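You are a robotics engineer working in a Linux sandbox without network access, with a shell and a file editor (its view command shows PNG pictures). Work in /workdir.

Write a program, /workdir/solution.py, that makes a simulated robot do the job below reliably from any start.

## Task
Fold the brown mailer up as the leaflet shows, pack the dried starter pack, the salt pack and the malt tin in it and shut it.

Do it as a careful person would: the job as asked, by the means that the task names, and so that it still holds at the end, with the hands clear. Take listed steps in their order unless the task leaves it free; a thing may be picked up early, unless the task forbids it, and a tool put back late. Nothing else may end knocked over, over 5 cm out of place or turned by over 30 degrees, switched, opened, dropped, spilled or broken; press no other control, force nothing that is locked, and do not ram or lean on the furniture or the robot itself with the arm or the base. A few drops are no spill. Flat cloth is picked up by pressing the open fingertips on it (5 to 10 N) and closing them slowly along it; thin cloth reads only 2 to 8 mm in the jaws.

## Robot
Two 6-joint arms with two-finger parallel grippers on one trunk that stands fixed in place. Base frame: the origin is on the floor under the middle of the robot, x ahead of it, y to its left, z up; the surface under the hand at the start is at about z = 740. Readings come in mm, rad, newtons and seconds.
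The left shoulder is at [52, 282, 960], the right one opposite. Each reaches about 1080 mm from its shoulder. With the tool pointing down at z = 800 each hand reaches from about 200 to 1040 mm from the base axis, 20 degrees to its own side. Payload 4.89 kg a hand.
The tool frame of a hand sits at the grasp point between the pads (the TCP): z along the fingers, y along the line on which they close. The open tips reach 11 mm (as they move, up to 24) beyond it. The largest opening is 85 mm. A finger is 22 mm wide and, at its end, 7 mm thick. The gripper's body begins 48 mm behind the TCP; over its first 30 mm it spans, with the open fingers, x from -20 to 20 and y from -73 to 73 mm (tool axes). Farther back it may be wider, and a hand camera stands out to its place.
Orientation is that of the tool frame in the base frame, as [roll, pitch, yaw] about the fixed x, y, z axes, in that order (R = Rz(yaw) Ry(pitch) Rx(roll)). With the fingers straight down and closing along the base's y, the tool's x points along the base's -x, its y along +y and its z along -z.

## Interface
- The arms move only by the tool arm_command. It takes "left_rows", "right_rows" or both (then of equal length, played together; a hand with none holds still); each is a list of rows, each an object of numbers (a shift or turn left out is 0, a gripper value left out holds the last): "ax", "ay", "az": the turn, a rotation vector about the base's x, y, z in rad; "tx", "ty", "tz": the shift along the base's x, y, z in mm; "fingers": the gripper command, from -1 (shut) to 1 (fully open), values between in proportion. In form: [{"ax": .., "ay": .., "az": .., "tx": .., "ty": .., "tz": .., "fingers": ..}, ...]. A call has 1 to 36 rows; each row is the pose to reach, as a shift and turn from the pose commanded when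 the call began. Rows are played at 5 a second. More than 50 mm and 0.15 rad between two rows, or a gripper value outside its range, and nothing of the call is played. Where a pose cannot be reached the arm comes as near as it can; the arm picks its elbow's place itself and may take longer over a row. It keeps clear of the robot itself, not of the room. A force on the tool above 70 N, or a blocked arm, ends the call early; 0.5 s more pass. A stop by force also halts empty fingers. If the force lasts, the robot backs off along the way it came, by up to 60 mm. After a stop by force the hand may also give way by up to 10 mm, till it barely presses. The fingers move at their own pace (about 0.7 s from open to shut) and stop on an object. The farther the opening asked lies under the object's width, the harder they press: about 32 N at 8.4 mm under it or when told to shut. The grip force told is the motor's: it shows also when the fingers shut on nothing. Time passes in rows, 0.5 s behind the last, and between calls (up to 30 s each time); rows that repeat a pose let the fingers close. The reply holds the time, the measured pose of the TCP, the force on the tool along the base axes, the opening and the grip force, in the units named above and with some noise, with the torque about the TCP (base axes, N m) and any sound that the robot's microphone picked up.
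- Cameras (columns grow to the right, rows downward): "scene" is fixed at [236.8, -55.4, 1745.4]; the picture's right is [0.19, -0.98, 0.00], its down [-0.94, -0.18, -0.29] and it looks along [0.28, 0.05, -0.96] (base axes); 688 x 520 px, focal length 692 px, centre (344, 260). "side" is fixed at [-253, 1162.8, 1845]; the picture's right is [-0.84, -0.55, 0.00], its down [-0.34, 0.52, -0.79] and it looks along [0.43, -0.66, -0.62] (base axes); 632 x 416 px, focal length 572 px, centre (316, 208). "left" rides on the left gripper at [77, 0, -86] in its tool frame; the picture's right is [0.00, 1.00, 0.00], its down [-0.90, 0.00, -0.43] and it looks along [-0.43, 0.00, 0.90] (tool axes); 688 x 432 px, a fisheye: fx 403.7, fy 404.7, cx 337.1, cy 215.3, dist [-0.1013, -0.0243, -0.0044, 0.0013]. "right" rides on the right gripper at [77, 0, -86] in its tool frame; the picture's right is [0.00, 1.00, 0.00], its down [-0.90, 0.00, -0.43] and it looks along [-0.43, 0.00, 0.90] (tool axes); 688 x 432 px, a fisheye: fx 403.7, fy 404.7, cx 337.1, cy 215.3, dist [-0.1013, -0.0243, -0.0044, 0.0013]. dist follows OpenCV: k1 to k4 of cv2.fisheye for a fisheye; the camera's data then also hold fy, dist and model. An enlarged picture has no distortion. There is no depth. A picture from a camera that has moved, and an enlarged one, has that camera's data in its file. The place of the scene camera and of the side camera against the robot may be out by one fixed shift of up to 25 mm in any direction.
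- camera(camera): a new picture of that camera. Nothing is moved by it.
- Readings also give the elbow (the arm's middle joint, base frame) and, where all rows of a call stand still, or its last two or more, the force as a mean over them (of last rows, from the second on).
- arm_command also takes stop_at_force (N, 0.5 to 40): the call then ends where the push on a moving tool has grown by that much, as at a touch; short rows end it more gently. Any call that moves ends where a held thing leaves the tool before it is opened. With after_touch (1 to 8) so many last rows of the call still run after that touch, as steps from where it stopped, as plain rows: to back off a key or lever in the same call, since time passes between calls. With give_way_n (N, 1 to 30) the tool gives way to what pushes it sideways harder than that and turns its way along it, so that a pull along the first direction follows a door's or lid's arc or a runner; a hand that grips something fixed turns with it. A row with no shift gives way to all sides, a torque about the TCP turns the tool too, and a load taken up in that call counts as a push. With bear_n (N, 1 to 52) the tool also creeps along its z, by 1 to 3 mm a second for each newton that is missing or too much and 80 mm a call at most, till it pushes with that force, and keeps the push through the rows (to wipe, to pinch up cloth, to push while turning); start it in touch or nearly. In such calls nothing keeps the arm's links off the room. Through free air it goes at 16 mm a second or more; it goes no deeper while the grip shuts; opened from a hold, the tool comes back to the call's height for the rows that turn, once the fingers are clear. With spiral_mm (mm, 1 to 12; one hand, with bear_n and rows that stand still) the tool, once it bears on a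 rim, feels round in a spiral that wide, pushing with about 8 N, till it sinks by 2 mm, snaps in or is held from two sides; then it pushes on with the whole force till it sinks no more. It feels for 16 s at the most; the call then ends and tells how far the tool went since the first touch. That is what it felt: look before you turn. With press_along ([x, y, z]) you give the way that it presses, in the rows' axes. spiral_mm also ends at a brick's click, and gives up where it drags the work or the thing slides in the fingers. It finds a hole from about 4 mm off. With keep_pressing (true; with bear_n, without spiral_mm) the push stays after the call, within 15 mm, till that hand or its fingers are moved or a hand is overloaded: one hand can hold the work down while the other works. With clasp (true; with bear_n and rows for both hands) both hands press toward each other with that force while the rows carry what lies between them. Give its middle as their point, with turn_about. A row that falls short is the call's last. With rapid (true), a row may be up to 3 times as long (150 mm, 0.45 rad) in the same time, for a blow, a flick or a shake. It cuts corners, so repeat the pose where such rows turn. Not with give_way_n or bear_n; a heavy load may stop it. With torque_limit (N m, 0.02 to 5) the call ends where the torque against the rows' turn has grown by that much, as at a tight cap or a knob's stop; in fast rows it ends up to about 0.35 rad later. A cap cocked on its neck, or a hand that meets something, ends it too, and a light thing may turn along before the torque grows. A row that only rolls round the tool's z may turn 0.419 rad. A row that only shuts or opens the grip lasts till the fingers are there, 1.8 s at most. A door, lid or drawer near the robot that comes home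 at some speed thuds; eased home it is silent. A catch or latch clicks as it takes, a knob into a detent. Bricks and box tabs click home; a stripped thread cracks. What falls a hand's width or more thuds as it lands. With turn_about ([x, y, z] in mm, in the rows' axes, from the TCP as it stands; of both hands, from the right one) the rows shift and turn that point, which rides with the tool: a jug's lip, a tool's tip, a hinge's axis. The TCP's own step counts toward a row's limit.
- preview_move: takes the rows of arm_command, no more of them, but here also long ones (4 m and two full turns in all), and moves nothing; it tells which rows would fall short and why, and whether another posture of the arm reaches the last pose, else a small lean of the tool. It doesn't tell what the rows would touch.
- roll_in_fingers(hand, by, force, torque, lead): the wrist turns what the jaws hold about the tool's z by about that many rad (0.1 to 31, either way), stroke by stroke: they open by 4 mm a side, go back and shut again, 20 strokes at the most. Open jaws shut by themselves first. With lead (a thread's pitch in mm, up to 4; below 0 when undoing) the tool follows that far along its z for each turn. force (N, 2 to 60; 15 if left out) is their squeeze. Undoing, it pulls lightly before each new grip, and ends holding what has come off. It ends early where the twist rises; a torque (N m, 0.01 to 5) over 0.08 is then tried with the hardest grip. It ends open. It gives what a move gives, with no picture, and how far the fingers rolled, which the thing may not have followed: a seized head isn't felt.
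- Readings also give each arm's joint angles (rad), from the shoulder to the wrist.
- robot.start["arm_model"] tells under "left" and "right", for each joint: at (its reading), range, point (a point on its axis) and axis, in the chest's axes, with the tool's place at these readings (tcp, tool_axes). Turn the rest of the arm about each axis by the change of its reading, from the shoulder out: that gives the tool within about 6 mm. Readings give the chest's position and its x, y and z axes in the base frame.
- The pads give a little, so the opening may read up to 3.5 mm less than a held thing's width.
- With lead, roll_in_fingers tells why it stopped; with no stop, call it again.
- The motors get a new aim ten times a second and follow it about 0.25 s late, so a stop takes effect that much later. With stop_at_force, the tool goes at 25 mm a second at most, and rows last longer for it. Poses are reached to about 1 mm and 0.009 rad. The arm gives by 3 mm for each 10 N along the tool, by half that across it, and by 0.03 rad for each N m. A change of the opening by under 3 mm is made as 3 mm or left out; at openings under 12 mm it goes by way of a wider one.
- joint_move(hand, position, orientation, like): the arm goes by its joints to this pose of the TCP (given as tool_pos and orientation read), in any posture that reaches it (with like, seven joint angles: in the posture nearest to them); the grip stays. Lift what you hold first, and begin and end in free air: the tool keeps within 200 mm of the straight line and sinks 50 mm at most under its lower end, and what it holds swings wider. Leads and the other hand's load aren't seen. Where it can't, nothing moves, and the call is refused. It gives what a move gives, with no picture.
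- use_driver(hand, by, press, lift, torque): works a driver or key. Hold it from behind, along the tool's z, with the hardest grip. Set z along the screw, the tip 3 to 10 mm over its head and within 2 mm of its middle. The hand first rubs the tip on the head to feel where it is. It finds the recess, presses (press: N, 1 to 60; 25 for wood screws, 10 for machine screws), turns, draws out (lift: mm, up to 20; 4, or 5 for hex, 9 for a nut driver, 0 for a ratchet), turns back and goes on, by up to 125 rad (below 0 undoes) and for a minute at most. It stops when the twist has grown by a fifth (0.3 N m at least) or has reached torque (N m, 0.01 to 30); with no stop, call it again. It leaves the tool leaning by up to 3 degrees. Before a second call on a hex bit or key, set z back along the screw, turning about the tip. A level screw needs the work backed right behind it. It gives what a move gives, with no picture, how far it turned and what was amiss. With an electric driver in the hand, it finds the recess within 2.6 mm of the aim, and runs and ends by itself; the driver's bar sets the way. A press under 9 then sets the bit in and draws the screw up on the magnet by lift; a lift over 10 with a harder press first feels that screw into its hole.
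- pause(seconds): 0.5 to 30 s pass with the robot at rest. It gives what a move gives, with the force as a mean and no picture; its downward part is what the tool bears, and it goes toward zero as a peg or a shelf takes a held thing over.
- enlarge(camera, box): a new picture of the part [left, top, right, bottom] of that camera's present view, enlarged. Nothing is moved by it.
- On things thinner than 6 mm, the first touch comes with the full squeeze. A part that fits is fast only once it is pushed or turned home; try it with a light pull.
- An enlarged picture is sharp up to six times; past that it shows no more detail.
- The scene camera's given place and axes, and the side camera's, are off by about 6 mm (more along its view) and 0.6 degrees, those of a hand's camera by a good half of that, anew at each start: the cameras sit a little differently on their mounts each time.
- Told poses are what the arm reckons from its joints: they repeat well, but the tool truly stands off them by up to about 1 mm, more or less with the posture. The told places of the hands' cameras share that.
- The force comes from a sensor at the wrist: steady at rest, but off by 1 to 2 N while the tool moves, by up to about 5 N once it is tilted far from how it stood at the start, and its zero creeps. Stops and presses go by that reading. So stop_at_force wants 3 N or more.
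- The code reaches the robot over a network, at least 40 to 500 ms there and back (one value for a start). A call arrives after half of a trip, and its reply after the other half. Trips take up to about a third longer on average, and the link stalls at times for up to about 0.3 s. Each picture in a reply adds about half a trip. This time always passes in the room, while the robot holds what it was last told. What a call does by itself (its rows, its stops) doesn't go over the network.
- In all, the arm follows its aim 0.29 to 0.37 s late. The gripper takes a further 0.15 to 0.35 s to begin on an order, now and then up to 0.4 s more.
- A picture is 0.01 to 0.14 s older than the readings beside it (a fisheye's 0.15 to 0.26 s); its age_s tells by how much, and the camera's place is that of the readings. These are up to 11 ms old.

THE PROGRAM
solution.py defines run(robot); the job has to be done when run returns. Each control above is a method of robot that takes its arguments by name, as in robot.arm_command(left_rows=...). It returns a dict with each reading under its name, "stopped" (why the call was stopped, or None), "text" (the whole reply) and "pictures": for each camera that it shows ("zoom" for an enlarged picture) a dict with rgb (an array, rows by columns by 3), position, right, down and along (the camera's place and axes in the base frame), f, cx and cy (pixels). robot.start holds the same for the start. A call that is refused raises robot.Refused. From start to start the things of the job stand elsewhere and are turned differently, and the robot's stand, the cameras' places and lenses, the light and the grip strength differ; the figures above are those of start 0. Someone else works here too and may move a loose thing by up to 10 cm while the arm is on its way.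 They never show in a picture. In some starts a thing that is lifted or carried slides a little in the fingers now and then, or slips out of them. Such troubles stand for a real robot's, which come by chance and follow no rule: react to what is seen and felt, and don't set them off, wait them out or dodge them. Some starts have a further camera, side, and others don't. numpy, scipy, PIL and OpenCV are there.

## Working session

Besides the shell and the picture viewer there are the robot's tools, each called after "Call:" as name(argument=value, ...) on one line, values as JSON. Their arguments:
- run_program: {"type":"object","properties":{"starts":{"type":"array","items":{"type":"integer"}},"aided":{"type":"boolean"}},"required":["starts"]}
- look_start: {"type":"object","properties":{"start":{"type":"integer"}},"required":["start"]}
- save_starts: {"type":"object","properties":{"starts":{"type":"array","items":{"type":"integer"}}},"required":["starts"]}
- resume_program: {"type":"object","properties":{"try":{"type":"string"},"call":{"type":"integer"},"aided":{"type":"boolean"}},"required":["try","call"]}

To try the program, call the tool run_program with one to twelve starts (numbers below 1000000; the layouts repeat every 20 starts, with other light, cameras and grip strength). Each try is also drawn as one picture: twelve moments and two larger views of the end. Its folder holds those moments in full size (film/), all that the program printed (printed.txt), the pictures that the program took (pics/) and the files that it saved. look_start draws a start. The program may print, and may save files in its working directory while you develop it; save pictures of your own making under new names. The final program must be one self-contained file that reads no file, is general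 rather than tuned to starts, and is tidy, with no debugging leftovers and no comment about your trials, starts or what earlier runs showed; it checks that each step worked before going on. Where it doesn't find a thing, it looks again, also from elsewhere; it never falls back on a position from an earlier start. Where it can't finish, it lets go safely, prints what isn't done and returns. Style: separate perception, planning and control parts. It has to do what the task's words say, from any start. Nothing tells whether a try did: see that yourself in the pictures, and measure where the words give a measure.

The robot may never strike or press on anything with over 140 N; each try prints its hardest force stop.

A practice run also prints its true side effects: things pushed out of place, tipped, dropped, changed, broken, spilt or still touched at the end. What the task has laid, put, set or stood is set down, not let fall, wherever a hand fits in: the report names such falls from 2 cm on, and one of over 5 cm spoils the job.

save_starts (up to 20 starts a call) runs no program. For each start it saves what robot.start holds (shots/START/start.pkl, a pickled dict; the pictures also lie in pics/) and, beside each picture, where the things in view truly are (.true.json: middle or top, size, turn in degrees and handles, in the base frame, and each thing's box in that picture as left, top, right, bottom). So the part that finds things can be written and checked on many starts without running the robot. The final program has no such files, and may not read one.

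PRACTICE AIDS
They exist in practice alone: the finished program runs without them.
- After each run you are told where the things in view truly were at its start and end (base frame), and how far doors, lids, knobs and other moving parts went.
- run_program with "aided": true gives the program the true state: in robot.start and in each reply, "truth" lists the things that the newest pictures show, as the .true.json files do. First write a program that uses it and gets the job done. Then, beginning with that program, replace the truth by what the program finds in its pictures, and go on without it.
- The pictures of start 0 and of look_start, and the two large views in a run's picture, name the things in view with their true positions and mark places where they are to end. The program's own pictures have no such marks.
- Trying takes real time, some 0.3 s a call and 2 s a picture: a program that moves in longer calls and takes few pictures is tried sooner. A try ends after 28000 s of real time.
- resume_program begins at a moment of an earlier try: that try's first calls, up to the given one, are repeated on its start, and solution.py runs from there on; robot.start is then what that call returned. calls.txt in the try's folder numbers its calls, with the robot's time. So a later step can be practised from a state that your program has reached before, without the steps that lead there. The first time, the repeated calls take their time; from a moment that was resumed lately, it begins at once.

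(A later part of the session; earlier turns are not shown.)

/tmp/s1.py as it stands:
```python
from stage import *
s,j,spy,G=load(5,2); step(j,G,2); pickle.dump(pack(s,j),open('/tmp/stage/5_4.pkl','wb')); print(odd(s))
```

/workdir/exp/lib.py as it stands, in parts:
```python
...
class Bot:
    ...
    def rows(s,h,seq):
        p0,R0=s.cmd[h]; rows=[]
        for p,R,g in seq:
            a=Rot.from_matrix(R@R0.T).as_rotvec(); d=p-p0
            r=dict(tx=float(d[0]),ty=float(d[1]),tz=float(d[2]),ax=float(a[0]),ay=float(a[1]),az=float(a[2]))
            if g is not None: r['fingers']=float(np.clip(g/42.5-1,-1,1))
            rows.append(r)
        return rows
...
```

```bash
cd /workdir; cat src/b_vision.py; cat src/x_dev.py
```

```text
# ======================================================================================
# Perception: colours, outlines and the estimate of where things are
# ======================================================================================

TABLE, ROBOT_FRONT = 740.0, 160.0
CAMERAS = ("scene", "left", "right")


def ramp(values, zero, one):
    return np.clip((values - zero) / (one - zero), 0, 1)


def plane_grid(centre, half, cell, z):
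    """Points of a level plane round `centre`, x growing with the first index and y with the second."""
    x, y = (c + cell * np.arange(-int(h / cell), int(h / cell) + 1) for c, h in zip(centre, np.broadcast_to(half, 2)))
    return np.stack(np.broadcast_arrays(x[:, None], y[None, :], z), -1)


def paint(outlines, shape):
    """A mask of the filled outlines, which are given as (column, row) points."""
    mask = np.zeros(shape, np.uint8)
    for outline in outlines:
        cv2.fillPoly(mask, [np.round(np.clip(outline, -2e4, 2e4) * 16).astype(np.int32)], 1, shift=4)
    return mask


def sample(image, pixels):
    """The image's values at these (column, row) points; zero outside it."""
    return ndimage.map_coordinates(image, [pixels[..., 1], pixels[..., 0]], order=1)


class View:
    """A picture, with its colours told apart from those of the table's wood."""

    def __init__(self, camera, picture, tracker):
        self.camera, self.picture, self.error = camera, picture, tracker.error(camera)
        self.told = Frame(picture["position"], np.column_stack([picture[k] for k in ("right", "down", "along")]))
        self.shape = picture["rgb"].shape[:2]
        smooth = cv2.GaussianBlur(picture["rgb"].astype(np.float32), (0, 0), 0.9)
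        red, green, blue = np.moveaxis(np.log(smooth + 6), -1, 0)
        mailer = paint([self.project(each) for each in tracker.outlines()], self.shape) > 0
        self.red, self.yellow, self.light = self._against_table(red - green, green - blue, green, smooth[..., 0] > 248, mailer)
        self.table = ramp(self.red, 0.036, 0.018) * (self.red > -0.04) * (np.abs(self.yellow) < 0.1) * (self.light > -1.1)
        self.card = ramp(self.red, 0.018, 0.036) * (self.red < 0.3) * (np.abs(self.yellow - 0.14) < 0.2) * (self.light > -1.7)

    def _against_table(self, red, yellow, light, glaring, mailer):
        """The wood's hue drifts with its brightness; this follows that drift and takes it out."""
        def colours(pixels):
            pixels = pixels[self.holds(pixels) & (sample((glaring | mailer) * 1.0, pixels) == 0)]
            return np.column_stack([sample(each, pixels) for each in (red, yellow, light)])

        values = colours(self.project(plane_grid((480, 100), (260, 700), 7, TABLE).reshape(-1, 3)))
        if len(values) < 100:
            return red - 9, yellow - 9, light - 9
        some = values[::len(values) // 500 + 1]
        alike = np.exp(-np.sum(((some[:, None] - some) / (0.02, 0.04, 0.15)) ** 2, -1))
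        usual = some[np.argmax(alike.sum(1) * np.exp(3 * some[:, 2]) * ramp(some[:, 1], 0.08, 0.18))]
        # A fisheye's dim rim would pass for shadow, so shadows are judged from the middle of its picture.
        shaded = values if self.camera == "scene" else colours(np.mgrid[180:510:3, 20:300:3].reshape(2, -1).T)
        curve = {0: usual}
        for step in [*range(1, 12), *range(-1, -22, -1)]:
            guess = curve[step - np.sign(step)] * (1, 1, 0) + (0, 0, usual[2] + 0.05 * step)
            some = values if step > -4 else shaded
            near = some[np.all(np.abs(some - guess) < (0.02, 0.05, 0.025), axis=1)]
            curve[step] = np.r_[np.median(near[:, :2], axis=0), guess[2]] if len(near) > 25 else guess
            curve[step][0] = np.clip(curve[step][0], usual[0] - 0.012, usual[0] + 0.04)
        reds, yellows, lights = np.array([curve[step] for step in sorted(curve)]).T
        red, yellow = red - np.interp(light, lights, reds), yellow - np.interp(light, lights, yellows)
        return np.where(glaring, np.maximum(red, 0), red), yellow, light - usual[2]

    def pose(self, error=None):
        """Where the camera truly is; the error of a hand's camera rides with it."""
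        error = self.error if error is None else error
        mount = np.eye(3) if self.camera == "scene" else self.told.axes
        spin = Rotation.from_rotvec(mount @ np.radians(error[3:])).as_matrix()
        return Frame(self.told.origin + mount @ error[:3], spin @ self.told.axes)

    def project(self, points, error=None):
        local, lens = self.pose(error).local(points), self.picture
        if lens.get("model") == "fisheye":
            radius = np.hypot(local[..., 0], local[..., 1]) + 1e-9
            angle = np.minimum(np.arctan2(radius, local[..., 2]), 1.25)
            scale = angle * np.polyval([*lens["dist"][::-1], 1], angle ** 2) / radius
        else:
            scale = 1 / np.maximum(local[..., 2], 1)
        return local[..., :2] * scale[..., None] * (lens["f"], lens.get("fy", lens["f"])) + (lens["cx"], lens["cy"]) - 0.5

    def holds(self, pixels):
        return np.all((pixels > 3) & (pixels < np.array(self.shape[::-1]) - 4), axis=-1)

    def evidence(self, name):
        """For each pixel: 1 where it looks like this thing, -1 where like its ground, 0 where like neither."""
        if name == "mailer":
            return self.card - self.table
        if name == "malt tin":
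            thing = (self.red > 0.33) & (self.yellow < 0.12) & (self.light > -2.2)
        elif name == "salt pack":
            thing = (self.red < -0.17) & (self.yellow < -0.33) & (self.light > -2.0)
        else:
            thing = ramp(self.red, -0.008, -0.022) * (self.red > -0.13) * (np.abs(self.yellow) < 0.1) * (self.light > -0.9)
        return thing - (self.table + self.card) * (1 - thing)

    def search(self, name, outlines, near, reach, yaws, cell):
        """Scores a shape at the places round the frame `near`, turned by each of the yaws."""
        eye, level = self.pose().origin, near.origin[2] + outlines[-1][0, 2]

        def shadow(yaw):
            shapes = [(near * Frame.level(0, 0, 0, yaw)).world(each) for each in outlines]
            return [(eye + (p - eye) * ((level - eye[2]) / (p[:, 2:] - eye[2])) - near.origin)[:, 1::-1] / cell for p in shapes]

        shadows = [shadow(yaw) for yaw in yaws]
        half = int(max(np.abs(np.vstack(each)).max() for each in shadows)) + 8
        spots = plane_grid(near.origin[:2], np.asarray(reach) + half * cell + 0.01, cell, level)
        flat = sample(self.evidence(name), self.project(spots)).astype(np.float32)
        scores = []
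        for each in shadows:
            inside = paint([outline + half for outline in each], (2 * half + 1,) * 2)
            rim = cv2.dilate(inside, np.ones((13, 13), np.uint8)) - inside
            pattern = (0.6 * inside / inside.sum() - 0.4 * rim / rim.sum()).astype(np.float32)
            scores.append(cv2.matchTemplate(flat, pattern, cv2.TM_CCORR))
        return Matches(np.array(scores), near, yaws, cell)


class Matches:
    """The scores of a search, by yaw and place."""

    def __init__(self, scores, near, yaws, cell):
        self.scores, self.near, self.yaws, self.cell = scores, near, yaws, cell
        self.middle = np.array(scores.shape) // 2

    def best(self):
        """The frame that fits best and its score. The next call gives the best one elsewhere."""
        k, i, j = np.unravel_index(np.argmax(self.scores), self.scores.shape)
        score, far = float(self.scores[k, i, j]), int(40 / self.cell)
        self.scores[:, max(i - far, 0):i + far, max(j - far, 0):j + far] = -1
        shift = vec(i - self.middle[1], j - self.middle[2], 0) * self.cell
        return (self.near * Frame.level(0, 0, 0, self.yaws[k])).moved(shift), score

    def unmoved(self):
        """The best score close to the frame round which was searched."""
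        return float(self.scores[tuple(slice(m - 1, m + 2) for m in self.middle)].max())


class Tracker:
    """A Kalman estimate of the mailer's pose and creases together with how each camera truly sits.

    It is measured by the edges at which the card stands out against the table."""

    POSE, ANGLES, SHAPE = slice(0, 6), slice(6, 6 + len(CREASES)), 6 + len(CREASES)
    ENDS = np.cumsum([len(face) for name in PANELS for face in FLAT_FACES[name]])

    def __init__(self):
        self.state = np.zeros(self.SHAPE + 6 * len(CAMERAS))
        spread = [0] * self.SHAPE + [16] * 3 + [0.6] * 3 + ([3] * 3 + [0.35] * 3) * 2
        self.covariance = np.diag(np.square(spread))
        self.locked = set()

    @property
    def frame(self):
        return Frame.level(*self.state[:2], TABLE, self.state[5])

    def angle(self, crease):
        return self.state[6 + CREASES.index(crease)]

    def error(self, camera, state=None):
        first = self.SHAPE + 6 * CAMERAS.index(camera)
        return (self.state if state is None else state)[first:first + 6]

    def outlines(self, state=None):
        state = self.state if state is None else state
        pose = Frame(state[:3] + UP * TABLE, turn(UP, state[5]) @ Rotation.from_euler("xy", state[3:5], degrees=True).as_matrix())
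        return [pose.world(face) for face in mailer_faces(state[self.ANGLES])]

    def _reset(self, index, value, spread):
        self.state[index] = value
        self.covariance[index, :] = self.covariance[:, index] = 0
        self.covariance[index, index] = spread ** 2

    def put(self, frame, spread=5.0):
        """Starts anew from a rough place of the mailer."""
        for index, pair in enumerate(zip((*frame.origin[:2], 0, 0, 0, frame.yaw), (spread, spread, 0.4, 0.25, 0.25, spread / 3))):
            self._reset(index, *pair)
        for crease in CREASES:
            self.expect(crease, self.angle(crease), 1.5 if abs(self.angle(crease)) < 20 or crease in self.locked else 5.0)

    def expect(self, crease, angle, spread):
        self._reset(6 + CREASES.index(crease), angle, spread)

    def agreement(self, views, state):
        """How much more card than table lies inside the mailer's outline, in square millimetres."""
        outlines, total = self.outlines(state), 0.0
        for view in views:
            mask = paint([view.project(each) for each in outlines], view.shape)
            pixel = np.linalg.norm(view.told.origin - self.frame.origin) / view.picture["f"]
            total += np.sum(view.evidence("mailer")[mask > 0]) * pixel ** 2
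        return total

    def scan(self, views, crease):
        """Finds the angle of one crease from afar; where the pictures don't tell, the expected one stays."""
        index, expected = 6 + CREASES.index(crease), self.angle(crease)
        angles = np.r_[expected, np.arange(0, 101, 7)]
        states = np.tile(self.state, (len(angles), 1))
        states[:, index] = angles
        scores = [self.agreement(views, state) - 6 * abs(state[index] - expected) for state in states]
        self.expect(crease, angles[int(np.argmax(scores))], 5.0)

    def _edges(self, view, state, narrowing):
        """Outline points that lie on the silhouette: how far off the seen edge is, and how the state moves them."""
        place = lambda points, at: view.project(points, self.error(view.camera, at))
        outlines = self.outlines(state)
        drawn = [place(each, state) for each in outlines]
        mask = paint([each * 3 + 1 for each in drawn], (view.shape[0] * 3, view.shape[1] * 3))
        pixels = np.vstack(drawn)
        normals = np.vstack([np.roll(each, -1, 0) - np.roll(each, 1, 0) for each in drawn])[:, ::-1] * (1, -1)
        normals /= np.linalg.norm(normals, axis=1, keepdims=True) + 1e-9
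        clear = lambda side: sum(sample(mask, (pixels + side * far * normals) * 3 + 1) for far in (0.7, 3, 6)) == 0
        outward = clear(1).astype(int) - clear(-1)
        chosen = np.flatnonzero((outward != 0) & view.holds(pixels))
        pixels, normals = pixels[chosen], normals[chosen] * outward[chosen, None]
        points = np.vstack(outlines)[chosen]
        rates = np.zeros((len(chosen), len(state)))
        for index in range(len(state)):
            nudged = state + 0.05 * (np.arange(len(state)) == index)
            moved = np.vstack(self.outlines(nudged))[chosen] if index < self.SHAPE else points
            rates[:, index] = np.sum((place(moved, nudged) - pixels) * normals, 1) / 0.05
        span = np.clip(3 * narrowing * np.sqrt(np.sum(rates @ self.covariance * rates, 1)), 3, 40)

        offsets, evidence = np.arange(-44, 44.1, 0.5), view.evidence("mailer")
        across = pixels[:, None] + normals[:, None] * offsets[:, None]
        profile = np.mean([sample(evidence, across + (normals[:, ::-1] * (side, -side))[:, None]) for side in (-1.5, 0, 1.5)], 0)
        inner = ndimage.correlate1d(profile, np.r_[np.linspace(1, 2, 7), np.zeros(8)] / 10.5)
        outer = ndimage.correlate1d(profile, np.r_[np.zeros(8), np.linspace(2, 1, 7)] / 10.5)
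        strength = (inner - outer) * (inner > 0.4) * (outer < -0.4) * (np.abs(offsets) <= span[:, None])
        best = np.argmax(strength * (1 - 0.3 * (offsets / span[:, None]) ** 2), 1)
        seen = strength[np.arange(len(best)), best] > 0
        scale = view.picture["f"] / np.linalg.norm(points - view.told.origin, axis=1)
        weights = seen / (2 * scale + 2) ** 2 / (1 + (offsets[best] / np.maximum(span / 3, 1.2)) ** 2)
        return rates, offsets[best], weights, seen

    def update(self, views):
        """Fits the estimate to these pictures; returns the length of edge (mm) that bears it out."""
        self.covariance[self.SHAPE:, self.SHAPE:] += np.diag(np.square([0.1] * 3 + [0.01] * 3 + ([0.35] * 3 + [0.04] * 3) * 2))
        known, state = np.linalg.inv(self.covariance), self.state.copy()
        for narrowing in (1, 0.8, 0.6, 0.4, 0.25, 0.15, 0.1, 0.05):
            rates, offsets, weights, seen = (np.concatenate(each) for each in zip(*[self._edges(view, state, narrowing) for view in views]))
            information = known + rates.T * weights @ rates
            state += np.linalg.solve(information, rates.T @ (weights * offsets) + known @ (self.state - state))
        length = 5.0 * np.sum(seen & (np.abs(offsets) < 2))
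        if length < 400:
            raise Trouble("the mailer is not where it was expected")
        self.state[:], self.covariance = state, np.linalg.inv(information)
        return length


class TableMap:
    """Where the table is free, where its near edge runs and where the leaflet bars the way."""

    CELL = 8.0
    SPOTS = plane_grid((520, 150), (440, 650), CELL, TABLE)

    def __init__(self, views, mailer, things):
        x, y = self.SPOTS[..., 0], self.SPOTS[..., 1]
        seen = lambda mask: np.max([sample(mask(view), view.project(self.SPOTS)) for view in views], 0) > 0.5
        cover = lambda outlines: paint([self.cells(each) for each in outlines], x.shape) > 0
        own = ndimage.binary_dilation(cover(mailer), iterations=2)
        self.edge = self._near_edge(seen(lambda view: view.table * (view.light > -0.35)) | own)
        free = ndimage.median_filter(seen(lambda view: view.table) | own | (x < self.edge + 12), 3)
        free &= ~cover(things) & (x > ROBOT_FRONT)
        self.clearance = self.CELL * (ndimage.distance_transform_edt(free) - ndimage.distance_transform_edt(~free)).astype(np.float32)
        broad = ndimage.binary_opening(ndimage.binary_closing(~free, iterations=3), np.ones((5, 15)))
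        self.back = x[broad & (np.abs(y - 200) < 170) & (x > self.edge + 250)].min(initial=x.max())

    def cells(self, points):
        """The (column, row) of these points in the map."""
        return (np.asarray(points) - self.SPOTS[0, 0])[..., 1::-1] / self.CELL

    def _near_edge(self, table):
        """For each cell, the x of the straight line at which the table begins."""
        x, y = self.SPOTS[..., 0], self.SPOTS[..., 1]
        lines = [first + slope * y for first in np.arange(120, 480, 4) for slope in np.arange(-0.04, 0.05, 0.02)]
        return max(lines, key=lambda line: np.sum(table * ((np.abs(x - line - 20) < 20) * 1.0 - (np.abs(x - line + 20) < 20))))


class Eyes:
    """Takes the pictures and finds the mailer and the things in them."""

    def __init__(self, robot):
        self.robot, self.tracker = robot, Tracker()
        self.scene = None

    def view(self, camera):
        view = View(camera, self.robot.camera(camera=camera)["pictures"][camera], self.tracker)
        if camera == "scene":
            self.scene = view
        return view

    def zoom(self, point, width):
        """An enlarged scene picture, so many millimetres wide, round a point."""
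        size = np.array(self.scene.shape[::-1])
        box = size * min(1, width * self.scene.picture["f"] / np.linalg.norm(point - self.scene.told.origin) / size[0])
        corner = np.clip(self.scene.project(point) - box / 2, 0, size - box)
        picture = self.robot.enlarge(camera="scene", box=[int(each) for each in (*corner, *(corner + box))])["pictures"]["zoom"]
        return View("scene", picture, self.tracker)

    def _match_mailer(self, view, near, reach, span):
        outlines = mailer_faces(self.tracker.state[Tracker.ANGLES])[::2]
        return view.search("mailer", outlines[::-1], near, reach, np.arange(-span, span + 1, 3.0), 4)

    def seek_mailer(self):
        """The mailer's rough place, anywhere on the table."""
        frame, score = self._match_mailer(self.view("scene"), Frame.level(470, 200, TABLE, 0), (320, 450), 180).best()
        if score < 0.4:
            raise Trouble("the mailer was not found")
        return frame

    def gauge_hand(self, hand, rough, first):
        """Learns from a picture of the flat blank how this hand's camera sits."""
        if first:
            self.tracker.put(rough)
        view = self.view(hand)
        if first:
            self.tracker.put(self._match_mailer(view, rough, 70, 6).best()[0])
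        self.tracker.update([view])

    def gauge_scene(self, rough):
        """Learns how the scene camera sits, in whose newest picture the blank seemed to lie at `rough`."""
        self.tracker.error("scene")[:2] += (self.tracker.frame.origin - rough.origin)[:2]
        self.tracker.update([self.scene])

    def measure_mailer(self, expected, cameras, creases):
        """The mailer's exact place. The creases named may stand at any angle, the others about as before."""
        views = [self.zoom(expected.world((0, 40, 40)), 600)] + [self.view(camera) for camera in cameras]
        before = {crease: self.tracker.angle(crease) for crease in creases}

        def settle(frame):
            self.tracker.put(frame)
            for crease, angle in before.items():
                self.tracker.expect(crease, angle, 5.0)
            for crease in creases:
                self.tracker.scan(views, crease)

        settle(expected)
        matches = self._match_mailer(views[0], expected, 130, 45)
        unmoved, (elsewhere, score) = matches.unmoved(), matches.best()
        if score > unmoved + 0.06:
            settle(elsewhere)
        self.tracker.update(views)
        return self.tracker.frame

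    def match_thing(self, view, name, near, reach, cell):
        outlines = [thing_outline(name, z) for z in np.linspace(0, THING_HEIGHT, 4)]
        return view.search(name, outlines, near, reach, np.arange(-90, 90, 2.0 * cell) if THINGS[name][1] else [0], cell)

    def seek_thing(self, name):
        """Likely places of a thing anywhere in the newest scene picture, the likeliest first."""
        matches = self.match_thing(self.scene, name, Frame.level(480, 50, TABLE, -90), (320, 500), 2.5)
        places = [matches.best() for _ in range(3)]
        return [frame for frame, score in places if score > max(0.3, places[0][1] - 0.25)]

    def measure_thing(self, name, near, camera):
        """The thing's exact place as this camera sees it, or None."""
        view = self.zoom(near.origin, 420) if camera == "scene" else self.view(camera)
        rough = self.match_thing(view, name, near, 130, 2.5).best()[0]
        frame, score = self.match_thing(view, name, rough, 10, 1.0).best()
        return frame if score > 0.45 else None

    def sees_inside(self, name, box):
        """Whether the thing lies in the box."""
        view = self.zoom(box.world((0, 0, 30)), 320)
        frame, score = self.match_thing(view, name, box.moved(UP * CARD), 80, 2.0).best()
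        return score > 0.3 and bool(np.all(np.abs(box.local(frame.origin)[:2]) < (72, 38)))


# ---------------- development only ----------------
import pickle, traceback
np.set_printoptions(precision=1, suppress=True, linewidth=250)
def short(n): return ''.join(w[0] for w in n.split()) if n!='lid' else n
PIV={'back wall':(0,51.6),'front wall':(0,-51.6),'left outer wall':(-93.4,0),'right outer wall':(93.4,0)}
MINE={'fw':'front','bw':'back','lid':'lid','tf':'flap',**{h[0]+k:f'{h} {n}' for h in SIDE for k,n in dict(be='back ear',fe='front ear',lw='wing',ow='outer',wt='top',iw='inner').items()}}
class Spy:
    def __init__(s,robot):
        s.r=robot; s.T={}; s.n=0; s.t=0; s.f=open('log.txt','w'); s.g=open('all.txt','w'); s.ang={}; s.saved=[]; s.job=None; s.pics=[]
    def say(s,*a): print('%4d t%3.0f'%(s.n,s.t),*a,file=s.f,flush=True)
    def __getattr__(s,n):
        f=getattr(s.r,n)
        if n in('start','Refused'): return f
        def g(**k):
            s.n+=1; r=f(**k); s.t=r.get('time',s.t); now={t['name'].replace('brown mailer ',''):t for t in r.get('truth',[])}
            s.T={**s.T,**now} if n in('camera','enlarge') else now
            if n in('camera','enlarge'): s.pics.append(s.n); s.saved.append(dict(n=s.n,cam=k['camera'],truth=now,state=s.job.eyes.tracker.state.copy()))
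            else:
                x=' | '.join(l for l in r['text'].split('\n') if l.strip() and not l.startswith(('time','left_','right_','chest','left joints allow','right joints allow','stops so far','hardest press')) and 'as much as was asked' not in l)
                print(s.n,'t%.0f'%s.t,n,*[(h[0],np.round(r[h+'_tool_pos']).tolist(),np.round(r[h+'_force']).tolist(),r[h+'_gripper_width']) for h in SIDE],*['%s=%.0f'%(short(k),v['now']) for k,v in now.items() if 'now' in v and short(k) in MINE],file=s.g,flush=True)
                if x: s.say('    >',(x or r['stopped'])[:230])
            return r
        return g
    def fit(s):
        T=s.T; A=[];B=[]
        for k,p in PIV.items():
            if k in T and 'pivot' in T[k]: A.append(p); B.append(T[k]['pivot'][:2])
        if 'brown mailer' in T:
            m=T['brown mailer']
            for e in(-1,0,1): A.append((e*60,0)); B.append(np.array(m['centre'][:2])+e*60*vec(cos(m['yaw']),sin(m['yaw'])))
        if len(A)<2: return None
        A=np.array(A,float);B=np.array(B,float); a,b=(A-A.mean(0))@[1,1j],(B-B.mean(0))@[1,1j]; z=np.sum(b*a.conj()); z/=abs(z); c=B.mean(0)@[1,1j]-z*(A.mean(0)@[1,1j])
        return Frame.level(c.real,c.imag,740,np.degrees(np.angle(z)))
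    def state(s,est=False):
        j=s.job; f=s.fit(); now={short(k):round(v['now']) for k,v in s.T.items() if 'now' in v and short(k) in MINE}; out=[]
        ch={k:v for k,v in now.items() if abs(v-s.ang.get(k,0))>=3}; s.ang.update(ch)
        if f and j.box: d=f.local(j.box.origin); out.append('err(%.1f %.1f %.1f)'%(d[0],d[1],wrap(j.box.yaw-f.yaw)))
        m=s.T.get('brown mailer',{})
        if m and m.get('tilt',0)>2: out.append('tilt%.0f'%m['tilt'])
        out+=['%s=%d'%x for x in ch.items()]
        if est: out+=['[%s~%d/%d]'%(k,j.angle(MINE[k]),v) for k,v in now.items() if abs(j.angle(MINE[k])-v)>5]
        else: out+=['%s%s w%.1f'%(k[0].upper(),j.hands.force(k)@j.box.axes,j.hands.opening(k)) for k in SIDE if j.box and j.folder.doing[k] in('pinching','pressing')]
        return ' '.join(out)
    def watch(s,job):
        s.job=job
        def wrapup(o,name,after):
            f=getattr(o,name)
            def g(*a,**k):
                try: r=f(*a,**k)
                except Trouble as e: s.say('!!',name,e,s.state()); raise
                after(name,a,r); return r
            setattr(o,name,g)
        fr=lambda f:f and '%.0f %.0f %.0f'%(*f.origin[:2],f.yaw)
        for n in 'drag hold_down hold_front hold_under_flap hold_back back_stop carry prise_front_wall slide fold_front_wall scoop fold_back_wall fold_ear fold_wing raise_side roll seat pick put shove fold_flap tuck_in press_lid put_back'.split():
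            wrapup(job.folder,n,lambda n,a,r:s.say(' ',n,a[0] if a and isinstance(a[0],str) else '',s.state(),'w%.1f'%job.hands.opening('right') if n=='pick' else ''))
        upd=Tracker.update
        def update(k,v): s.L=0; s.L=upd(k,v); return s.L
        Tracker.update=update
        wrapup(job,'look',lambda n,a,r:s.say('look',fr(job.box),'L%d'%s.L,s.state(True)))
        wrapup(job,'gauge',lambda n,a,r:s.say('gauged',fr(job.box),s.state(True),job.eyes.tracker.state[22:].reshape(3,6).round(1).tolist()))
        wrapup(job,'map_table',lambda n,a,r:(s.say('map edge %.0f back %.0f'%(job.planner.table.edge.mean(),job.planner.table.back),{k[:4]:[fr(x) for x in v] for k,v in job.places.items()}),pickle.dump(dict(vars(job.planner.table)),open('map%d.pkl'%s.n,'wb'))))
        wrapup(job.planner,'station',lambda n,a,r:s.say('station',a[0],fr(r)))
        wrapup(job.planner,'prise',lambda n,a,r:s.say('plan',r[0],r[1],r[2][:,2]*10))
        wrapup(job.planner,'slide',lambda n,a,r:s.say('plan slide',r[0],len(r[2]),'of',len(a[1]),fr(r[2][-1])))
        def thing(n,a,r):
            t=s.T.get(a[0]); s.say('thing',a[0][:4],fr(r),t and r and 'err %s %.0f'%((r.origin-t['centre'])[:2],wrap(r.yaw+90-t['yaw'],180)))
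        wrapup(job.eyes,'measure_thing',thing)
        wrapup(job.eyes,'sees_inside',lambda n,a,r:s.say('inside',a[0][:4],r,[(k[:4],(s.fit() or job.box).local(s.T[k]['centre']),round(s.T[k].get('tilt',0))) for k in THINGS if k in s.T]))
        best=Matches.best
        def b(m):
            r=best(m); s.scores.append('%.2f'%r[1]); return r
        s.scores=[]; Matches.best=b; say=s.say
        def say2(*a): say(*a,'sc '+','.join(s.scores[-9:]) if s.scores else ''); s.scores.clear()
        s.say=say2
_run,_Job=run,Job
def run(robot):
    global Job
    spy=Spy(robot)
    def Job(r): j=_Job(r); spy.watch(j); globals().get('tweak',lambda *a:0)(j,spy); return j
    try: _run(spy)
    except Exception: traceback.print_exc(); spy.say(traceback.format_exc())
    finally: pickle.dump(spy.saved,open('saved.pkl','wb')); spy.say('end',spy.state(True))
```

```bash
cd /workdir; cat exp/s1.py; cat rep/res.py; cat lg; cat runs/031_start59/log.txt | cut -c1-200 | tail -40; cat /tmp/s2.py | head -50
```

```text
def exp(j,spy):
    F,H=j.folder,j.hands; F.doing.update(left='pinching',right='parked'); F.roll('right',44,0)
    try: F.seat('right')
    except Trouble: pass
    pinch=tip_at(vec(90,-4,24),stance(-V,0,-10),10); spy.say('two hands'); print('two hands',file=spy.g)
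    F.move('right',[(pinch,0)]*8); F.let_go('left'); F.hold_front('left',82)
    for dz in (-5,-10,-15): F.move('right',[pinch.moved(UP*dz)]*2,step=3)
    F.move('right',[(pinch.moved(-UP*4),26)]*6); H.wait(1)
"""res.py rundir call exp.py: builds solution.py for a resume at that call (a look's last picture); exp.py defines exp(j,spy)."""
import sys,pickle,numpy as np,subprocess
d,n,exp=sys.argv[1],int(sys.argv[2]),sys.argv[3]; lay=int(d.split('start')[1])%20
st=pickle.load(open(f'/workdir/shots/{lay}/start.pkl','rb')); S=pickle.load(open(d+'/saved.pkl','rb')); state=[s for s in S if s['n']>n][0]['state']
L=lambda x:{k:L(v) for k,v in x.items()} if isinstance(x,dict) else np.array(x).tolist()
open('/tmp/x_res.py','w').write(f'''
INJ={L({k:st[k] for k in('arm_model','chest position','chest axes')})!r}
STATE={state.round(3).tolist()!r}
{open(exp).read()}
def run(robot):
    spy=Spy(robot); r=robot.pause(seconds=0.5); spy.start={{**r,**INJ}}; j=_Job(spy); spy.watch(j); k=j.eyes.tracker; k.state[:]=STATE; k.covariance[22:,22:]*=0.05; j.folder.box=k.frame; j.station=k.frame
    try: exp(j,spy)
    except Exception: spy.say(traceback.format_exc()[-400:])
    finally: pickle.dump(spy.saved,open('saved.pkl','wb')); spy.say('end',spy.state(True))
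''')
subprocess.run(['/workdir/mk','src/x_dev.py','/tmp/x_res.py'])
#!/bin/bash
# lg run start [grep pattern]
grep -v "> hardest press" runs/$1_start$2/log.txt | sed -E 's/sc [0-9.,-]*$//; s/\| hardest press[^|]*//; s/; the commanded pose.*one//' | cut -c1-190 | grep -E "${3:-.}"
   3 t457   roll right err(-0.9 0.4 0.0) rwt=77 row=90 riw=75 rfe=89 rbe=89 fw=82 bw=88 L[-0.9  2.   7.7] w2.8 R[-0.9  0.9  0.7] w52.4  
  12 t486 !! seat the right tab did not click into its slot err(-1.1 -0.2 -0.2) riw=104 rwt=63 L[-1.4  1.9  6.8] w2.8 R[-0.9  1.  -0.9] w26.0 
  12 t486 two hands 
  24 t508   hold_front left err(0.2 -0.4 -0.1) riw=115 lfe=88 fw=87 low=44 lbe=85 L[-0.7  0.9  3.3] w2.8 R[-0.5  1.5  0.1] w9.2  
  29 t515 end err(-0.2 -0.1 0.0) riw=105 [riw~1/105] [row~42/89] [rwt~1/62] [fw~81/87] 
from stage import *
s,j,spy,G=load(17,6); step(j,G,1); print(odd(s))
```

```bash
cd /workdir; grep -n "geom\|mesh" rep/sim.py | head -50; cat rep/stage.py
```

```text
26:    def mesh(n,V): A.append(f'<mesh name="{n}" vertex="{f(np.array(V)*K)}"/>')
30:        mesh(n,[(u-piv[0],v-piv[1],z) for u,v in poly for z in(-1.5,1.5)])
34:        P=np.array(poly,float); shape=f'type="mesh" mesh="{n}"'
37:        return f'<body name="{n}" pos="{f((piv[0]-pp[0])*K,(piv[1]-pp[1])*K,0)}">{j}<geom name="{n}" {shape} density="170" friction="{mu}" rgba="{f(col)} 1" contype="1" conaffinity="1"/>'+''.join(body(p[0]) for p in PAN if p[1]==n)+'</body>'
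39:    mesh('palm',[(x,y,-49) for x in(-19,19) for y in(-20,20)]+[(x,y,-78) for x in(-22,22) for y in(-38,38)]+[(39*np.cos(a),39*np.sin(a),z) for a in np.arange(12)*np.pi/6 for z in(-100,-145)])
41:        mesh('fol'+t,[(x,s*y,z) for x in(-11,11) for y,z in((6.5,-7),(13,-7))]+[(x,s*y,z) for x in(-13,13) for y,z in((3,-40),(3,-48),(31,-48),(31,-54),(22,-57))])
42:    mesh('leaf',[(x,y,z) for y in(-210,210) for x,z in((-96,0),(96,0),(20,265))])
49:            <geom name="{h} pad{t}" type="box" size=".011 .00325 .01875" pos="0 {s*.00325} -.01875" {c} friction="1.0 0.008" condim="4" priority="1" rgba=".5 .5 .55 1"/>
50:            <geom name="{h} fol{t}" type="mesh" mesh="fol{t}" {c} {dark} friction="0.7"/></body>'''
52:                fin+=f'<geom name="{h} {nm}{t}" type="box" size="{sz}" pos="0 .05 -.05" euler="10 0 0" {c} {dark}/>'
59:        <geom name="{h} palm" type="mesh" mesh="palm" {c} {dark}/>
60:        <geom name="{h} box" type="box" size=".01 .017 .018" pos="-.046 0 -.103" {c} {dark}/>
61:        <geom name="{h} cam" type="box" size=".015 .015 .016" pos=".081 0 -.101" euler="0 -25.5 0" {c} rgba=".1 .1 .1 1"/>
62:        <geom name="{h} stalk" type="capsule" size=".007" fromto=".038 0 -.123 .079 0 -.105" {c} {dark}/>
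63:        <geom name="{h} wrist" type="cylinder" size=".04" fromto="0 0 -.145 0 0 -.3" {c} rgba=".6 .7 .8 1"/>{fin}</body></body>'''
64:        for k in range(7): G+=f'<body name="{h}L{k}" mocap="true"><geom name="{h}L{k}" type="capsule" size=".05 .1" contype="0" conaffinity="0" group="1" rgba=".7 .75 .8 1"/></body>'
66:        G+=f'<body name="{n}"><freejoint name="{n}"/><geom name="{n}" type="{t}" size="{f(np.array(sz)*K)}" mass="{m}" friction="{mu}" rgba="{f(col)} 1"/></body>'
69:        mailer=mailer.replace(f'<geom name="{n} inner wall"',f'<site name="{n} tab" pos="{s*.059} 0 0"/><geom name="{n} inner wall"').replace('<geom name="base"',f'<site name="{n} slot" pos="{s*.0865} 0 .002"/><geom name="base"')
71:    <default><geom solref="0.004 1" solimp=".97 .995 .001" friction="{mu}"/></default><asset>{''.join(A)}</asset>
72:    <worldbody><geom name="table" type="plane" size="2 2 .1" pos="0 0 .74" rgba=".86 .8 .65 1"/>
73:    <body name="leaflet" mocap="true"><geom name="leaflet" type="mesh" mesh="leaf" rgba=".95 .95 .95 1"/></body>
74:    <geom name="mount" type="box" size=".1 .55 .02" pos=".04 0 .777" rgba=".2 .2 .25 1"/>
93:        s.gname=[m.geom(i).name for i in range(m.ngeom)]; s.film=None; s.view=None; s.nextframe=0
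94:        s.ids={h:dict(car=m.joint(h+'car').qposadr[0],dof=m.joint(h+'car').dofadr[0],fp=m.joint(h+'fp').qposadr[0],x=m.joint(h+'x').qposadr[0],b=m.body(h).id,fb=[m.body(h+'f'+t).id for t in'pm'],g=[[m.geom(f'{h} {nm}{t}').id for nm in('spr','drv','cpl')] for t in'pm'],act=[m.actuator(h+'f'+t).id for t in'pm']) for h in H}
135:                    c=(P+Q2)/2; an=-np.arctan2(sg*(Q2-P)[0],(Q2-P)[1]); m.geom_pos[g]=[0,sg*c[0]*K,c[1]*K]; m.geom_quat[g]=[np.cos(an/2),np.sin(an/2),0,0]
138:            a,b=s.gname[c.geom1],s.gname[c.geom2]
157:                g=s.m.geom(f'{h}L{k}'); g.size[:2]=r*K,np.linalg.norm(b-a)/2*K; s.m.geom_rbound[g.id]=g.size[0]+g.size[1]; s.m.geom_aabb[g.id]=[0,0,0,r*K,r*K,g.size[0]+g.size[1]]
162:            dd=min((mujoco.mj_geomDistance(s.m,s.d,a,b,.03,None) or 1,s.gname[a],s.gname[b]) for a in gl for b in gr)
211:        fl=W/2/np.tan(np.radians(fov/2)); U,V=np.meshgrid((np.arange(W)-W/2)/fl,(np.arange(Hh)-Hh/2)/fl); D=z+U[...,None]*x+V[...,None]*y; D/=np.linalg.norm(D,axis=2,keepdims=True)
214:        gid=gid.reshape(Hh,W); nr=nr.reshape(Hh,W,3); col=s.m.geom_rgba[gid,:3]*(.62+.38*np.abs(nr@[-.35,.3,.89]))[...,None]*1.15
"""Stand-in by stages. `./r rep/stage.py N` saves a state before each step; load(N,k) gives (s, job, spy, G) there."""
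from seen import *
import os,time,types
np.set_printoptions(precision=1,suppress=True,linewidth=200)
def jargap(c):
    a,b,r=c; P=a[4:8,None]+(b-a)[4:8,None]*np.linspace(0,1,8)[:,None]; d=np.hypot(np.maximum(0,np.abs(P[...,0]-450)-75),P[...,1]+340)
    return (np.hypot(np.maximum(0,d-42),np.maximum(0,P[...,2]-860))-r[4:8,None]).min()
def build(n,seed=0,quiet=False):
    os.makedirs('/tmp/stage',exist_ok=True); os.chdir('/tmp/stage'); s=Seen(n,seed)
    M=sys.modules['sol']=types.ModuleType('sol'); G=M.__dict__; exec(compile(open('/workdir/solution.py').read(),'solution.py','exec'),G)
    spy=G['Spy'](s); spy.f=open(os.devnull,'w') if quiet else sys.stdout; j=G['Job'](spy); spy.watch(j); say=spy.say
    def say2(*a):
        h={' '.join(map(str,k)) for k in s.S['hits']}; s.S['hits']={}; m=s.S['maxf']; s.S['maxf']=0; spy.scores.clear()
        say(*a,*(['HITS',h] if h else []),*(['maxF %.0f'%m] if m>25 else []))
    track=s.track
    def tr(aim):
        track(aim); g=jargap(j.hands.arms['right'].capsules(s.S['q']['right']))
        if g<45: s.S['hits'].setdefault(('JAR',int(g//10*10)),0)
    s.track=tr; spy.say=say2; s.view=[((-550,-450,380),(0,20,70),dict(fov=46,W=300,Hh=220))]
    return s,j,spy,G
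def pack(s,j): return dict(sim=s.save(0),aim=j.hands.aim,reply=j.hands.reply,f={k:vars(j.folder)[k] for k in('box','doing','way_out','last_moved','taken_from')},tr=j.eyes.tracker,table=j.planner.table,places=j.places,station=j.station)
def unpack(s,j,d):
    d=pickle.loads(d); s.load(d['sim']); j.hands.aim=d['aim']; j.hands.reply=d['reply']; vars(j.folder).update(d['f']); j.eyes.tracker=d['tr']; j.planner.table=d['table']; j.places=d['places']; j.station=d['station']; j.eyes.view('scene')
def load(n,k,quiet=False):
    s,j,spy,G=build(n,0,quiet); unpack(s,j,open(f'/tmp/stage/{n}_{k}.pkl','rb').read()); j.steps=j.steps[k:]; return s,j,spy,G
def step(j,G,count=1):
    try:
        for _ in range(count): j.steps[0][1](); j.steps.pop(0)
        return True
    except G['Trouble'] as e: print('STOPPED',e); return False
def rest(s,name,deg): s.S['rest'][s.cn.index(name)]=np.radians(deg)
def odd(s): return {''.join(w[0] for w in k.split()):round(v) for k,v in s.angles().items() if abs(v-90)>3}
if __name__=='__main__':
    n=int(sys.argv[1]); s,j,spy,G=build(n,quiet=True); k=0
    while j.steps: j.steps[0][1](); j.steps.pop(0); k+=1; pickle.dump(pack(s,j),open(f'/tmp/stage/{n}_{k}.pkl','wb'))
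    print(n,odd(s))
```

```bash
cd /workdir; python3 - <<'E'
import re
for l in open('runs/031_start59/all.txt'):
    m=re.match(r"(\d+) t(\d+) (\w+) \('l', (.*?\]), (.*?\]), ([\d.]+)\) \('r', (.*?\]), (.*?\]), ([\d.]+)\)(.*)",l)
    if m: print(m[1],m[2],m[7].replace('.0',''),m[8].replace('.0',''),m[9],' '.join(x for x in m[10].split() if x.split('=')[0] in('rwt','riw','row','rfe','rbe','fw','bw')))
E
for d in runs/030_start* runs/027_start*; do echo $d $(grep -E "  (roll|seat) |!! seat" $d/log.txt | sed -E 's/err\([^)]*\)//; s/[LR]\[[^]]*\] w[0-9.]+//g; s/ +/ /g' | cut -c1-70 | tr '\n' '|'); done
```

```text
1 448 [463, 27, 797] [1, -1, -0] 52.0 riw=1 rwt=1 row=43 bw=88
2 456 [464, 200, 794] [1, 1, 2] 52.0 rwt=75 row=90 riw=63 rfe=90 rbe=90 fw=81 bw=88
3 457 [464, 193, 791] [1, 1, 1] 52.4 rwt=77 row=90 riw=75 rfe=89 rbe=89 fw=82 bw=88
4 460 [463, 197, 788] [1, -2, 1] 9.2 riw=112 rwt=68 row=90 rfe=90 rbe=90 fw=82 bw=88
5 462 [463, 198, 788] [-6, -10, 32] 9.2 riw=111 row=90 rwt=69 rfe=90 rbe=90 fw=82 bw=88
6 466 [463, 198, 784] [0, 2, 0] 26.0 riw=102 row=89 rwt=65 rfe=89 rbe=89 fw=81 bw=88
7 469 [463, 198, 787] [0, -3, -0] 9.2 riw=114 row=90 rwt=66 rfe=90 rbe=90 fw=81 bw=88
8 472 [463, 198, 787] [-7, -13, 34] 9.2 riw=113 row=90 rwt=67 rfe=90 rbe=90 fw=81 bw=88
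9 476 [463, 198, 784] [2, 1, -0] 26.0 riw=103 row=89 rwt=65 rfe=89 rbe=89 fw=81 bw=88
10 479 [463, 198, 788] [0, -3, -0] 9.2 riw=114 row=90 rwt=65 rfe=90 rbe=90 fw=81 bw=88
11 482 [463, 198, 785] [-5, -11, 37] 9.2 riw=112 row=90 rwt=68 rfe=90 rbe=90 fw=81 bw=88
12 486 [463, 198, 784] [1, 1, -1] 26.0 riw=104 row=89 rwt=63 rfe=89 rbe=89 fw=81 bw=88
13 489 [463, 198, 787] [0, -3, -0] 9.2 riw=115 row=90 rwt=65 rfe=90 rbe=90 fw=81 bw=88
14 491 [464, 198, 788] [1, 0, 0] 9.2 riw=115 row=90 rwt=65 rfe=90 rbe=90 fw=81 bw=88
15 492 [464, 198, 788] [1, 0, 0] 9.2 riw=115 row=90 rwt=65 rfe=90 rbe=90 fw=81 bw=88
16 494 [464, 198, 788] [1, -1, -0] 9.2 riw=115 row=90 rwt=65 rfe=90 rbe=90 fw=81 bw=88
17 497 [464, 198, 788] [1, -0, -0] 9.2 riw=115 row=90 rwt=65 rfe=90 rbe=90 fw=81 bw=88
18 499 [464, 198, 788] [1, -0, -1] 9.2 riw=115 row=90 rwt=65 rfe=90 rbe=90 fw=81
19 502 [463, 198, 788] [2, 1, 0] 9.2 riw=115 row=90 rwt=65 rfe=90 rbe=90 fw=87
20 504 [463, 198, 788] [2, 1, 0] 9.2 riw=115 row=90 rwt=65 rfe=90 rbe=90 fw=87
21 505 [463, 198, 787] [1, 1, 0] 9.2 riw=115 row=90 rwt=64 rfe=90 rbe=90 fw=87
22 506 [463, 198, 787] [1, 1, 0] 9.2 riw=115 row=90 rwt=64 rfe=90 rbe=90 fw=87
23 506 [463, 198, 787] [2, 1, 0] 9.2 riw=115 row=90 rwt=64 rfe=90 rbe=90 fw=87
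24 508 [463, 198, 787] [2, 0, 0] 9.2 riw=115 row=90 rwt=64 rfe=90 rbe=90 fw=87
25 509 [464, 198, 787] [-0, -2, 8] 9.2 riw=115 row=90 rwt=64 rfe=90 rbe=90 fw=87
26 510 [464, 198, 787] [-2, -5, 19] 9.2 riw=115 row=90 rwt=64 rfe=90 rbe=90 fw=87
27 511 [464, 198, 787] [-3, -7, 28] 9.2 riw=115 row=90 rwt=65 rfe=90 rbe=90 fw=87
28 513 [464, 198, 784] [0, 1, 0] 26.4 riw=105 row=89 rwt=62 rfe=89 rbe=89 fw=87
29 515 [463, 198, 784] [1, 1, 0] 26.4 riw=105 row=89 rwt=62 rfe=89 rbe=89 fw=87
runs/030_start37 213 t525 roll right rwt=97 row=90 riw=55 rfe=89 rbe=90 fw=85 | 221 t550 seat right riw=94 rwt=86 fw=88 | 229 t570 roll left lwt=99 low=90 liw=52 lbe=90 | 241 t607 seat left liw=96 lwt=85 |
runs/030_start42 211 t448 roll right rwt=97 row=90 riw=55 rbe=90 fw=85 | 223 t485 seat right riw=91 rwt=89 fw=88 | 231 t502 roll left lwt=99 low=90 liw=53 lbe=90 | 237 t519 seat left liw=89 lwt=92 |
runs/030_start43 201 t427 roll right rwt=96 row=90 riw=57 rbe=89 fw=85 | 209 t448 seat right rwt=86 riw=95 fw=88 | 217 t465 roll left lwt=99 low=90 liw=50 lbe=90 | 228 t496 seat left liw=96 lwt=84 |
runs/030_start45 229 t509 roll right rwt=97 row=90 riw=55 rbe=90 fw=85 | 236 t530 seat right riw=100 rwt=80 fw=88 | 244 t549 roll left lwt=99 low=90 liw=53 lbe=90 | 248 t561 seat left lwt=90 liw=91 |
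runs/030_start46
runs/030_start54 218 t491 roll right rwt=97 row=90 riw=53 rbe=90 fw=85 | 224 t508 seat right riw=98 rwt=82 fw=88 | 232 t529 roll left lwt=99 low=90 liw=53 lbe=90 | 238 t547 seat left lwt=92 liw=89 |
runs/030_start59 215 t456 roll right rwt=82 row=88 riw=70 rbe=89 fw=82 | 224 t486 !! seat the right tab did not click into its slot riw=102 rw|
runs/030_start78 197 t451 roll right rwt=96 row=89 riw=54 rbe=89 fw=85 | 203 t468 seat right rwt=83 riw=97 fw=88 | 211 t488 roll left lwt=99 low=90 liw=52 lbe=90 | 217 t505 seat left liw=89 lwt=91 |
runs/027_start22
runs/027_start23 203 t437 roll right rwt=99 row=90 riw=55 rbe=90 | 207 t449 seat right riw=97 rwt=84 | 215 t467 roll left lwt=99 low=90 liw=52 lbe=90 | 219 t478 seat left liw=96 lwt=84 |
runs/027_start36 195 t411 roll right rwt=98 row=89 riw=53 rbe=89 | 201 t429 seat right riw=94 rwt=86 | 209 t446 roll left lwt=99 low=90 liw=53 lbe=90 | 217 t468 seat left liw=93 lwt=88 |
runs/027_start39
runs/027_start58
```

```bash
cd /workdir; cat > rep/seatlog.py <<'E'
import re,sys
for d in sys.argv[1:]:
    log=open(d+'/log.txt').read().split('\n'); rows={}
    for l in open(d+'/all.txt'):
        m=re.match(r"(\d+) t(\d+) (\w+) \('l', (.*?\]), (.*?\]), ([\d.]+)\) \('r', (.*?\]), (.*?\]), ([\d.]+)\)(.*)",l)
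        if m: rows[int(m[1])]=m
    clicks={int(l.split()[0]) for l in log if 'click' in l and '>' in l}
    R=[(int(l.split()[0]),l.split('roll ')[1][0]) for l in log if '  roll ' in l]; S=[int(l.split()[0]) for l in log if ' seat ' in l]
    for (a,h),b in zip(R,S):
        out=[]
        for n in range(a,b+1):
            if n in rows:
                m=rows[n]; A=dict(x.split('=') for x in m[10].split() if '=' in x); w=m[6] if h=='l' else m[9]
                out.append('%s%s/%s w%.0f'%('*' if n in clicks else '',A.get(h+'wt'),A.get(h+'iw'),float(w)))
        print(d[5:],h,' '.join(out))
E
ls runs/030_start42; python3 rep/seatlog.py runs/030_start{37,42,43,45,54,78} 2>&1 | tail -20
```

```text
calls.txt
film
film.png
log.txt
map21.pkl
map53.pkl
pics
printed.txt
saved.pkl
solution.py
Traceback (most recent call last):
  File "/workdir/rep/seatlog.py", line 4, in <module>
    for l in open(d+'/all.txt'):
             ~~~~^^^^^^^^^^^^^^
FileNotFoundError: [Errno 2] No such file or directory: 'runs/030_start37/all.txt'
```

```bash
cd /workdir; for s in 37 42 43 45 54 78; do echo $s $(grep -E "  roll |  seat |click" runs/030_start$s/log.txt | awk '{printf "%s%s ", $1, ($0 ~ /click/ ? "*" : ($0 ~ /roll/ ? "R" : "S"))}'); done; sed -n 205,226p runs/030_start42/calls.txt | cut -c1-160; grep -n "lock\|click" rep/sim.py | cut -c1-260
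```

```text
37 213R 219* 221S 229R 239* 241S
42 211R 220* 223S 231R 235* 237S
43 201R 207* 209S 217R 225* 228S
45 229R 235* 236S 244R 246* 248S
54 218R 221* 224S 232R 236* 238S
78 197R 201* 203S 211R 215* 217S
205 432.7 s arm_command
206 434.8 s arm_command
207 434.9 s enlarge
208 435.1 s camera
209 438.6 s arm_command
210 446.5 s arm_command
211 447.8 s arm_command
212 450.9 s arm_command
213 453.2 s arm_command
214 455.7 s arm_command
215 457.6 s arm_command
216 462.1 s arm_command
217 465.2 s arm_command
218 467.3 s arm_command
219 471.8 s arm_command
220 474.9 s arm_command
221 477.2 s arm_command
222 481.8 s arm_command
223 484.6 s arm_command
224 486.1 s arm_command
225 487.4 s arm_command
226 489.1 s arm_command
116:            if not s.d.eq_active[e] and np.linalg.norm(s.d.site(n+' tab').xpos-s.d.site(n+' slot').xpos)<.003: s.d.eq_active[e]=1; s.sound='a click'
```

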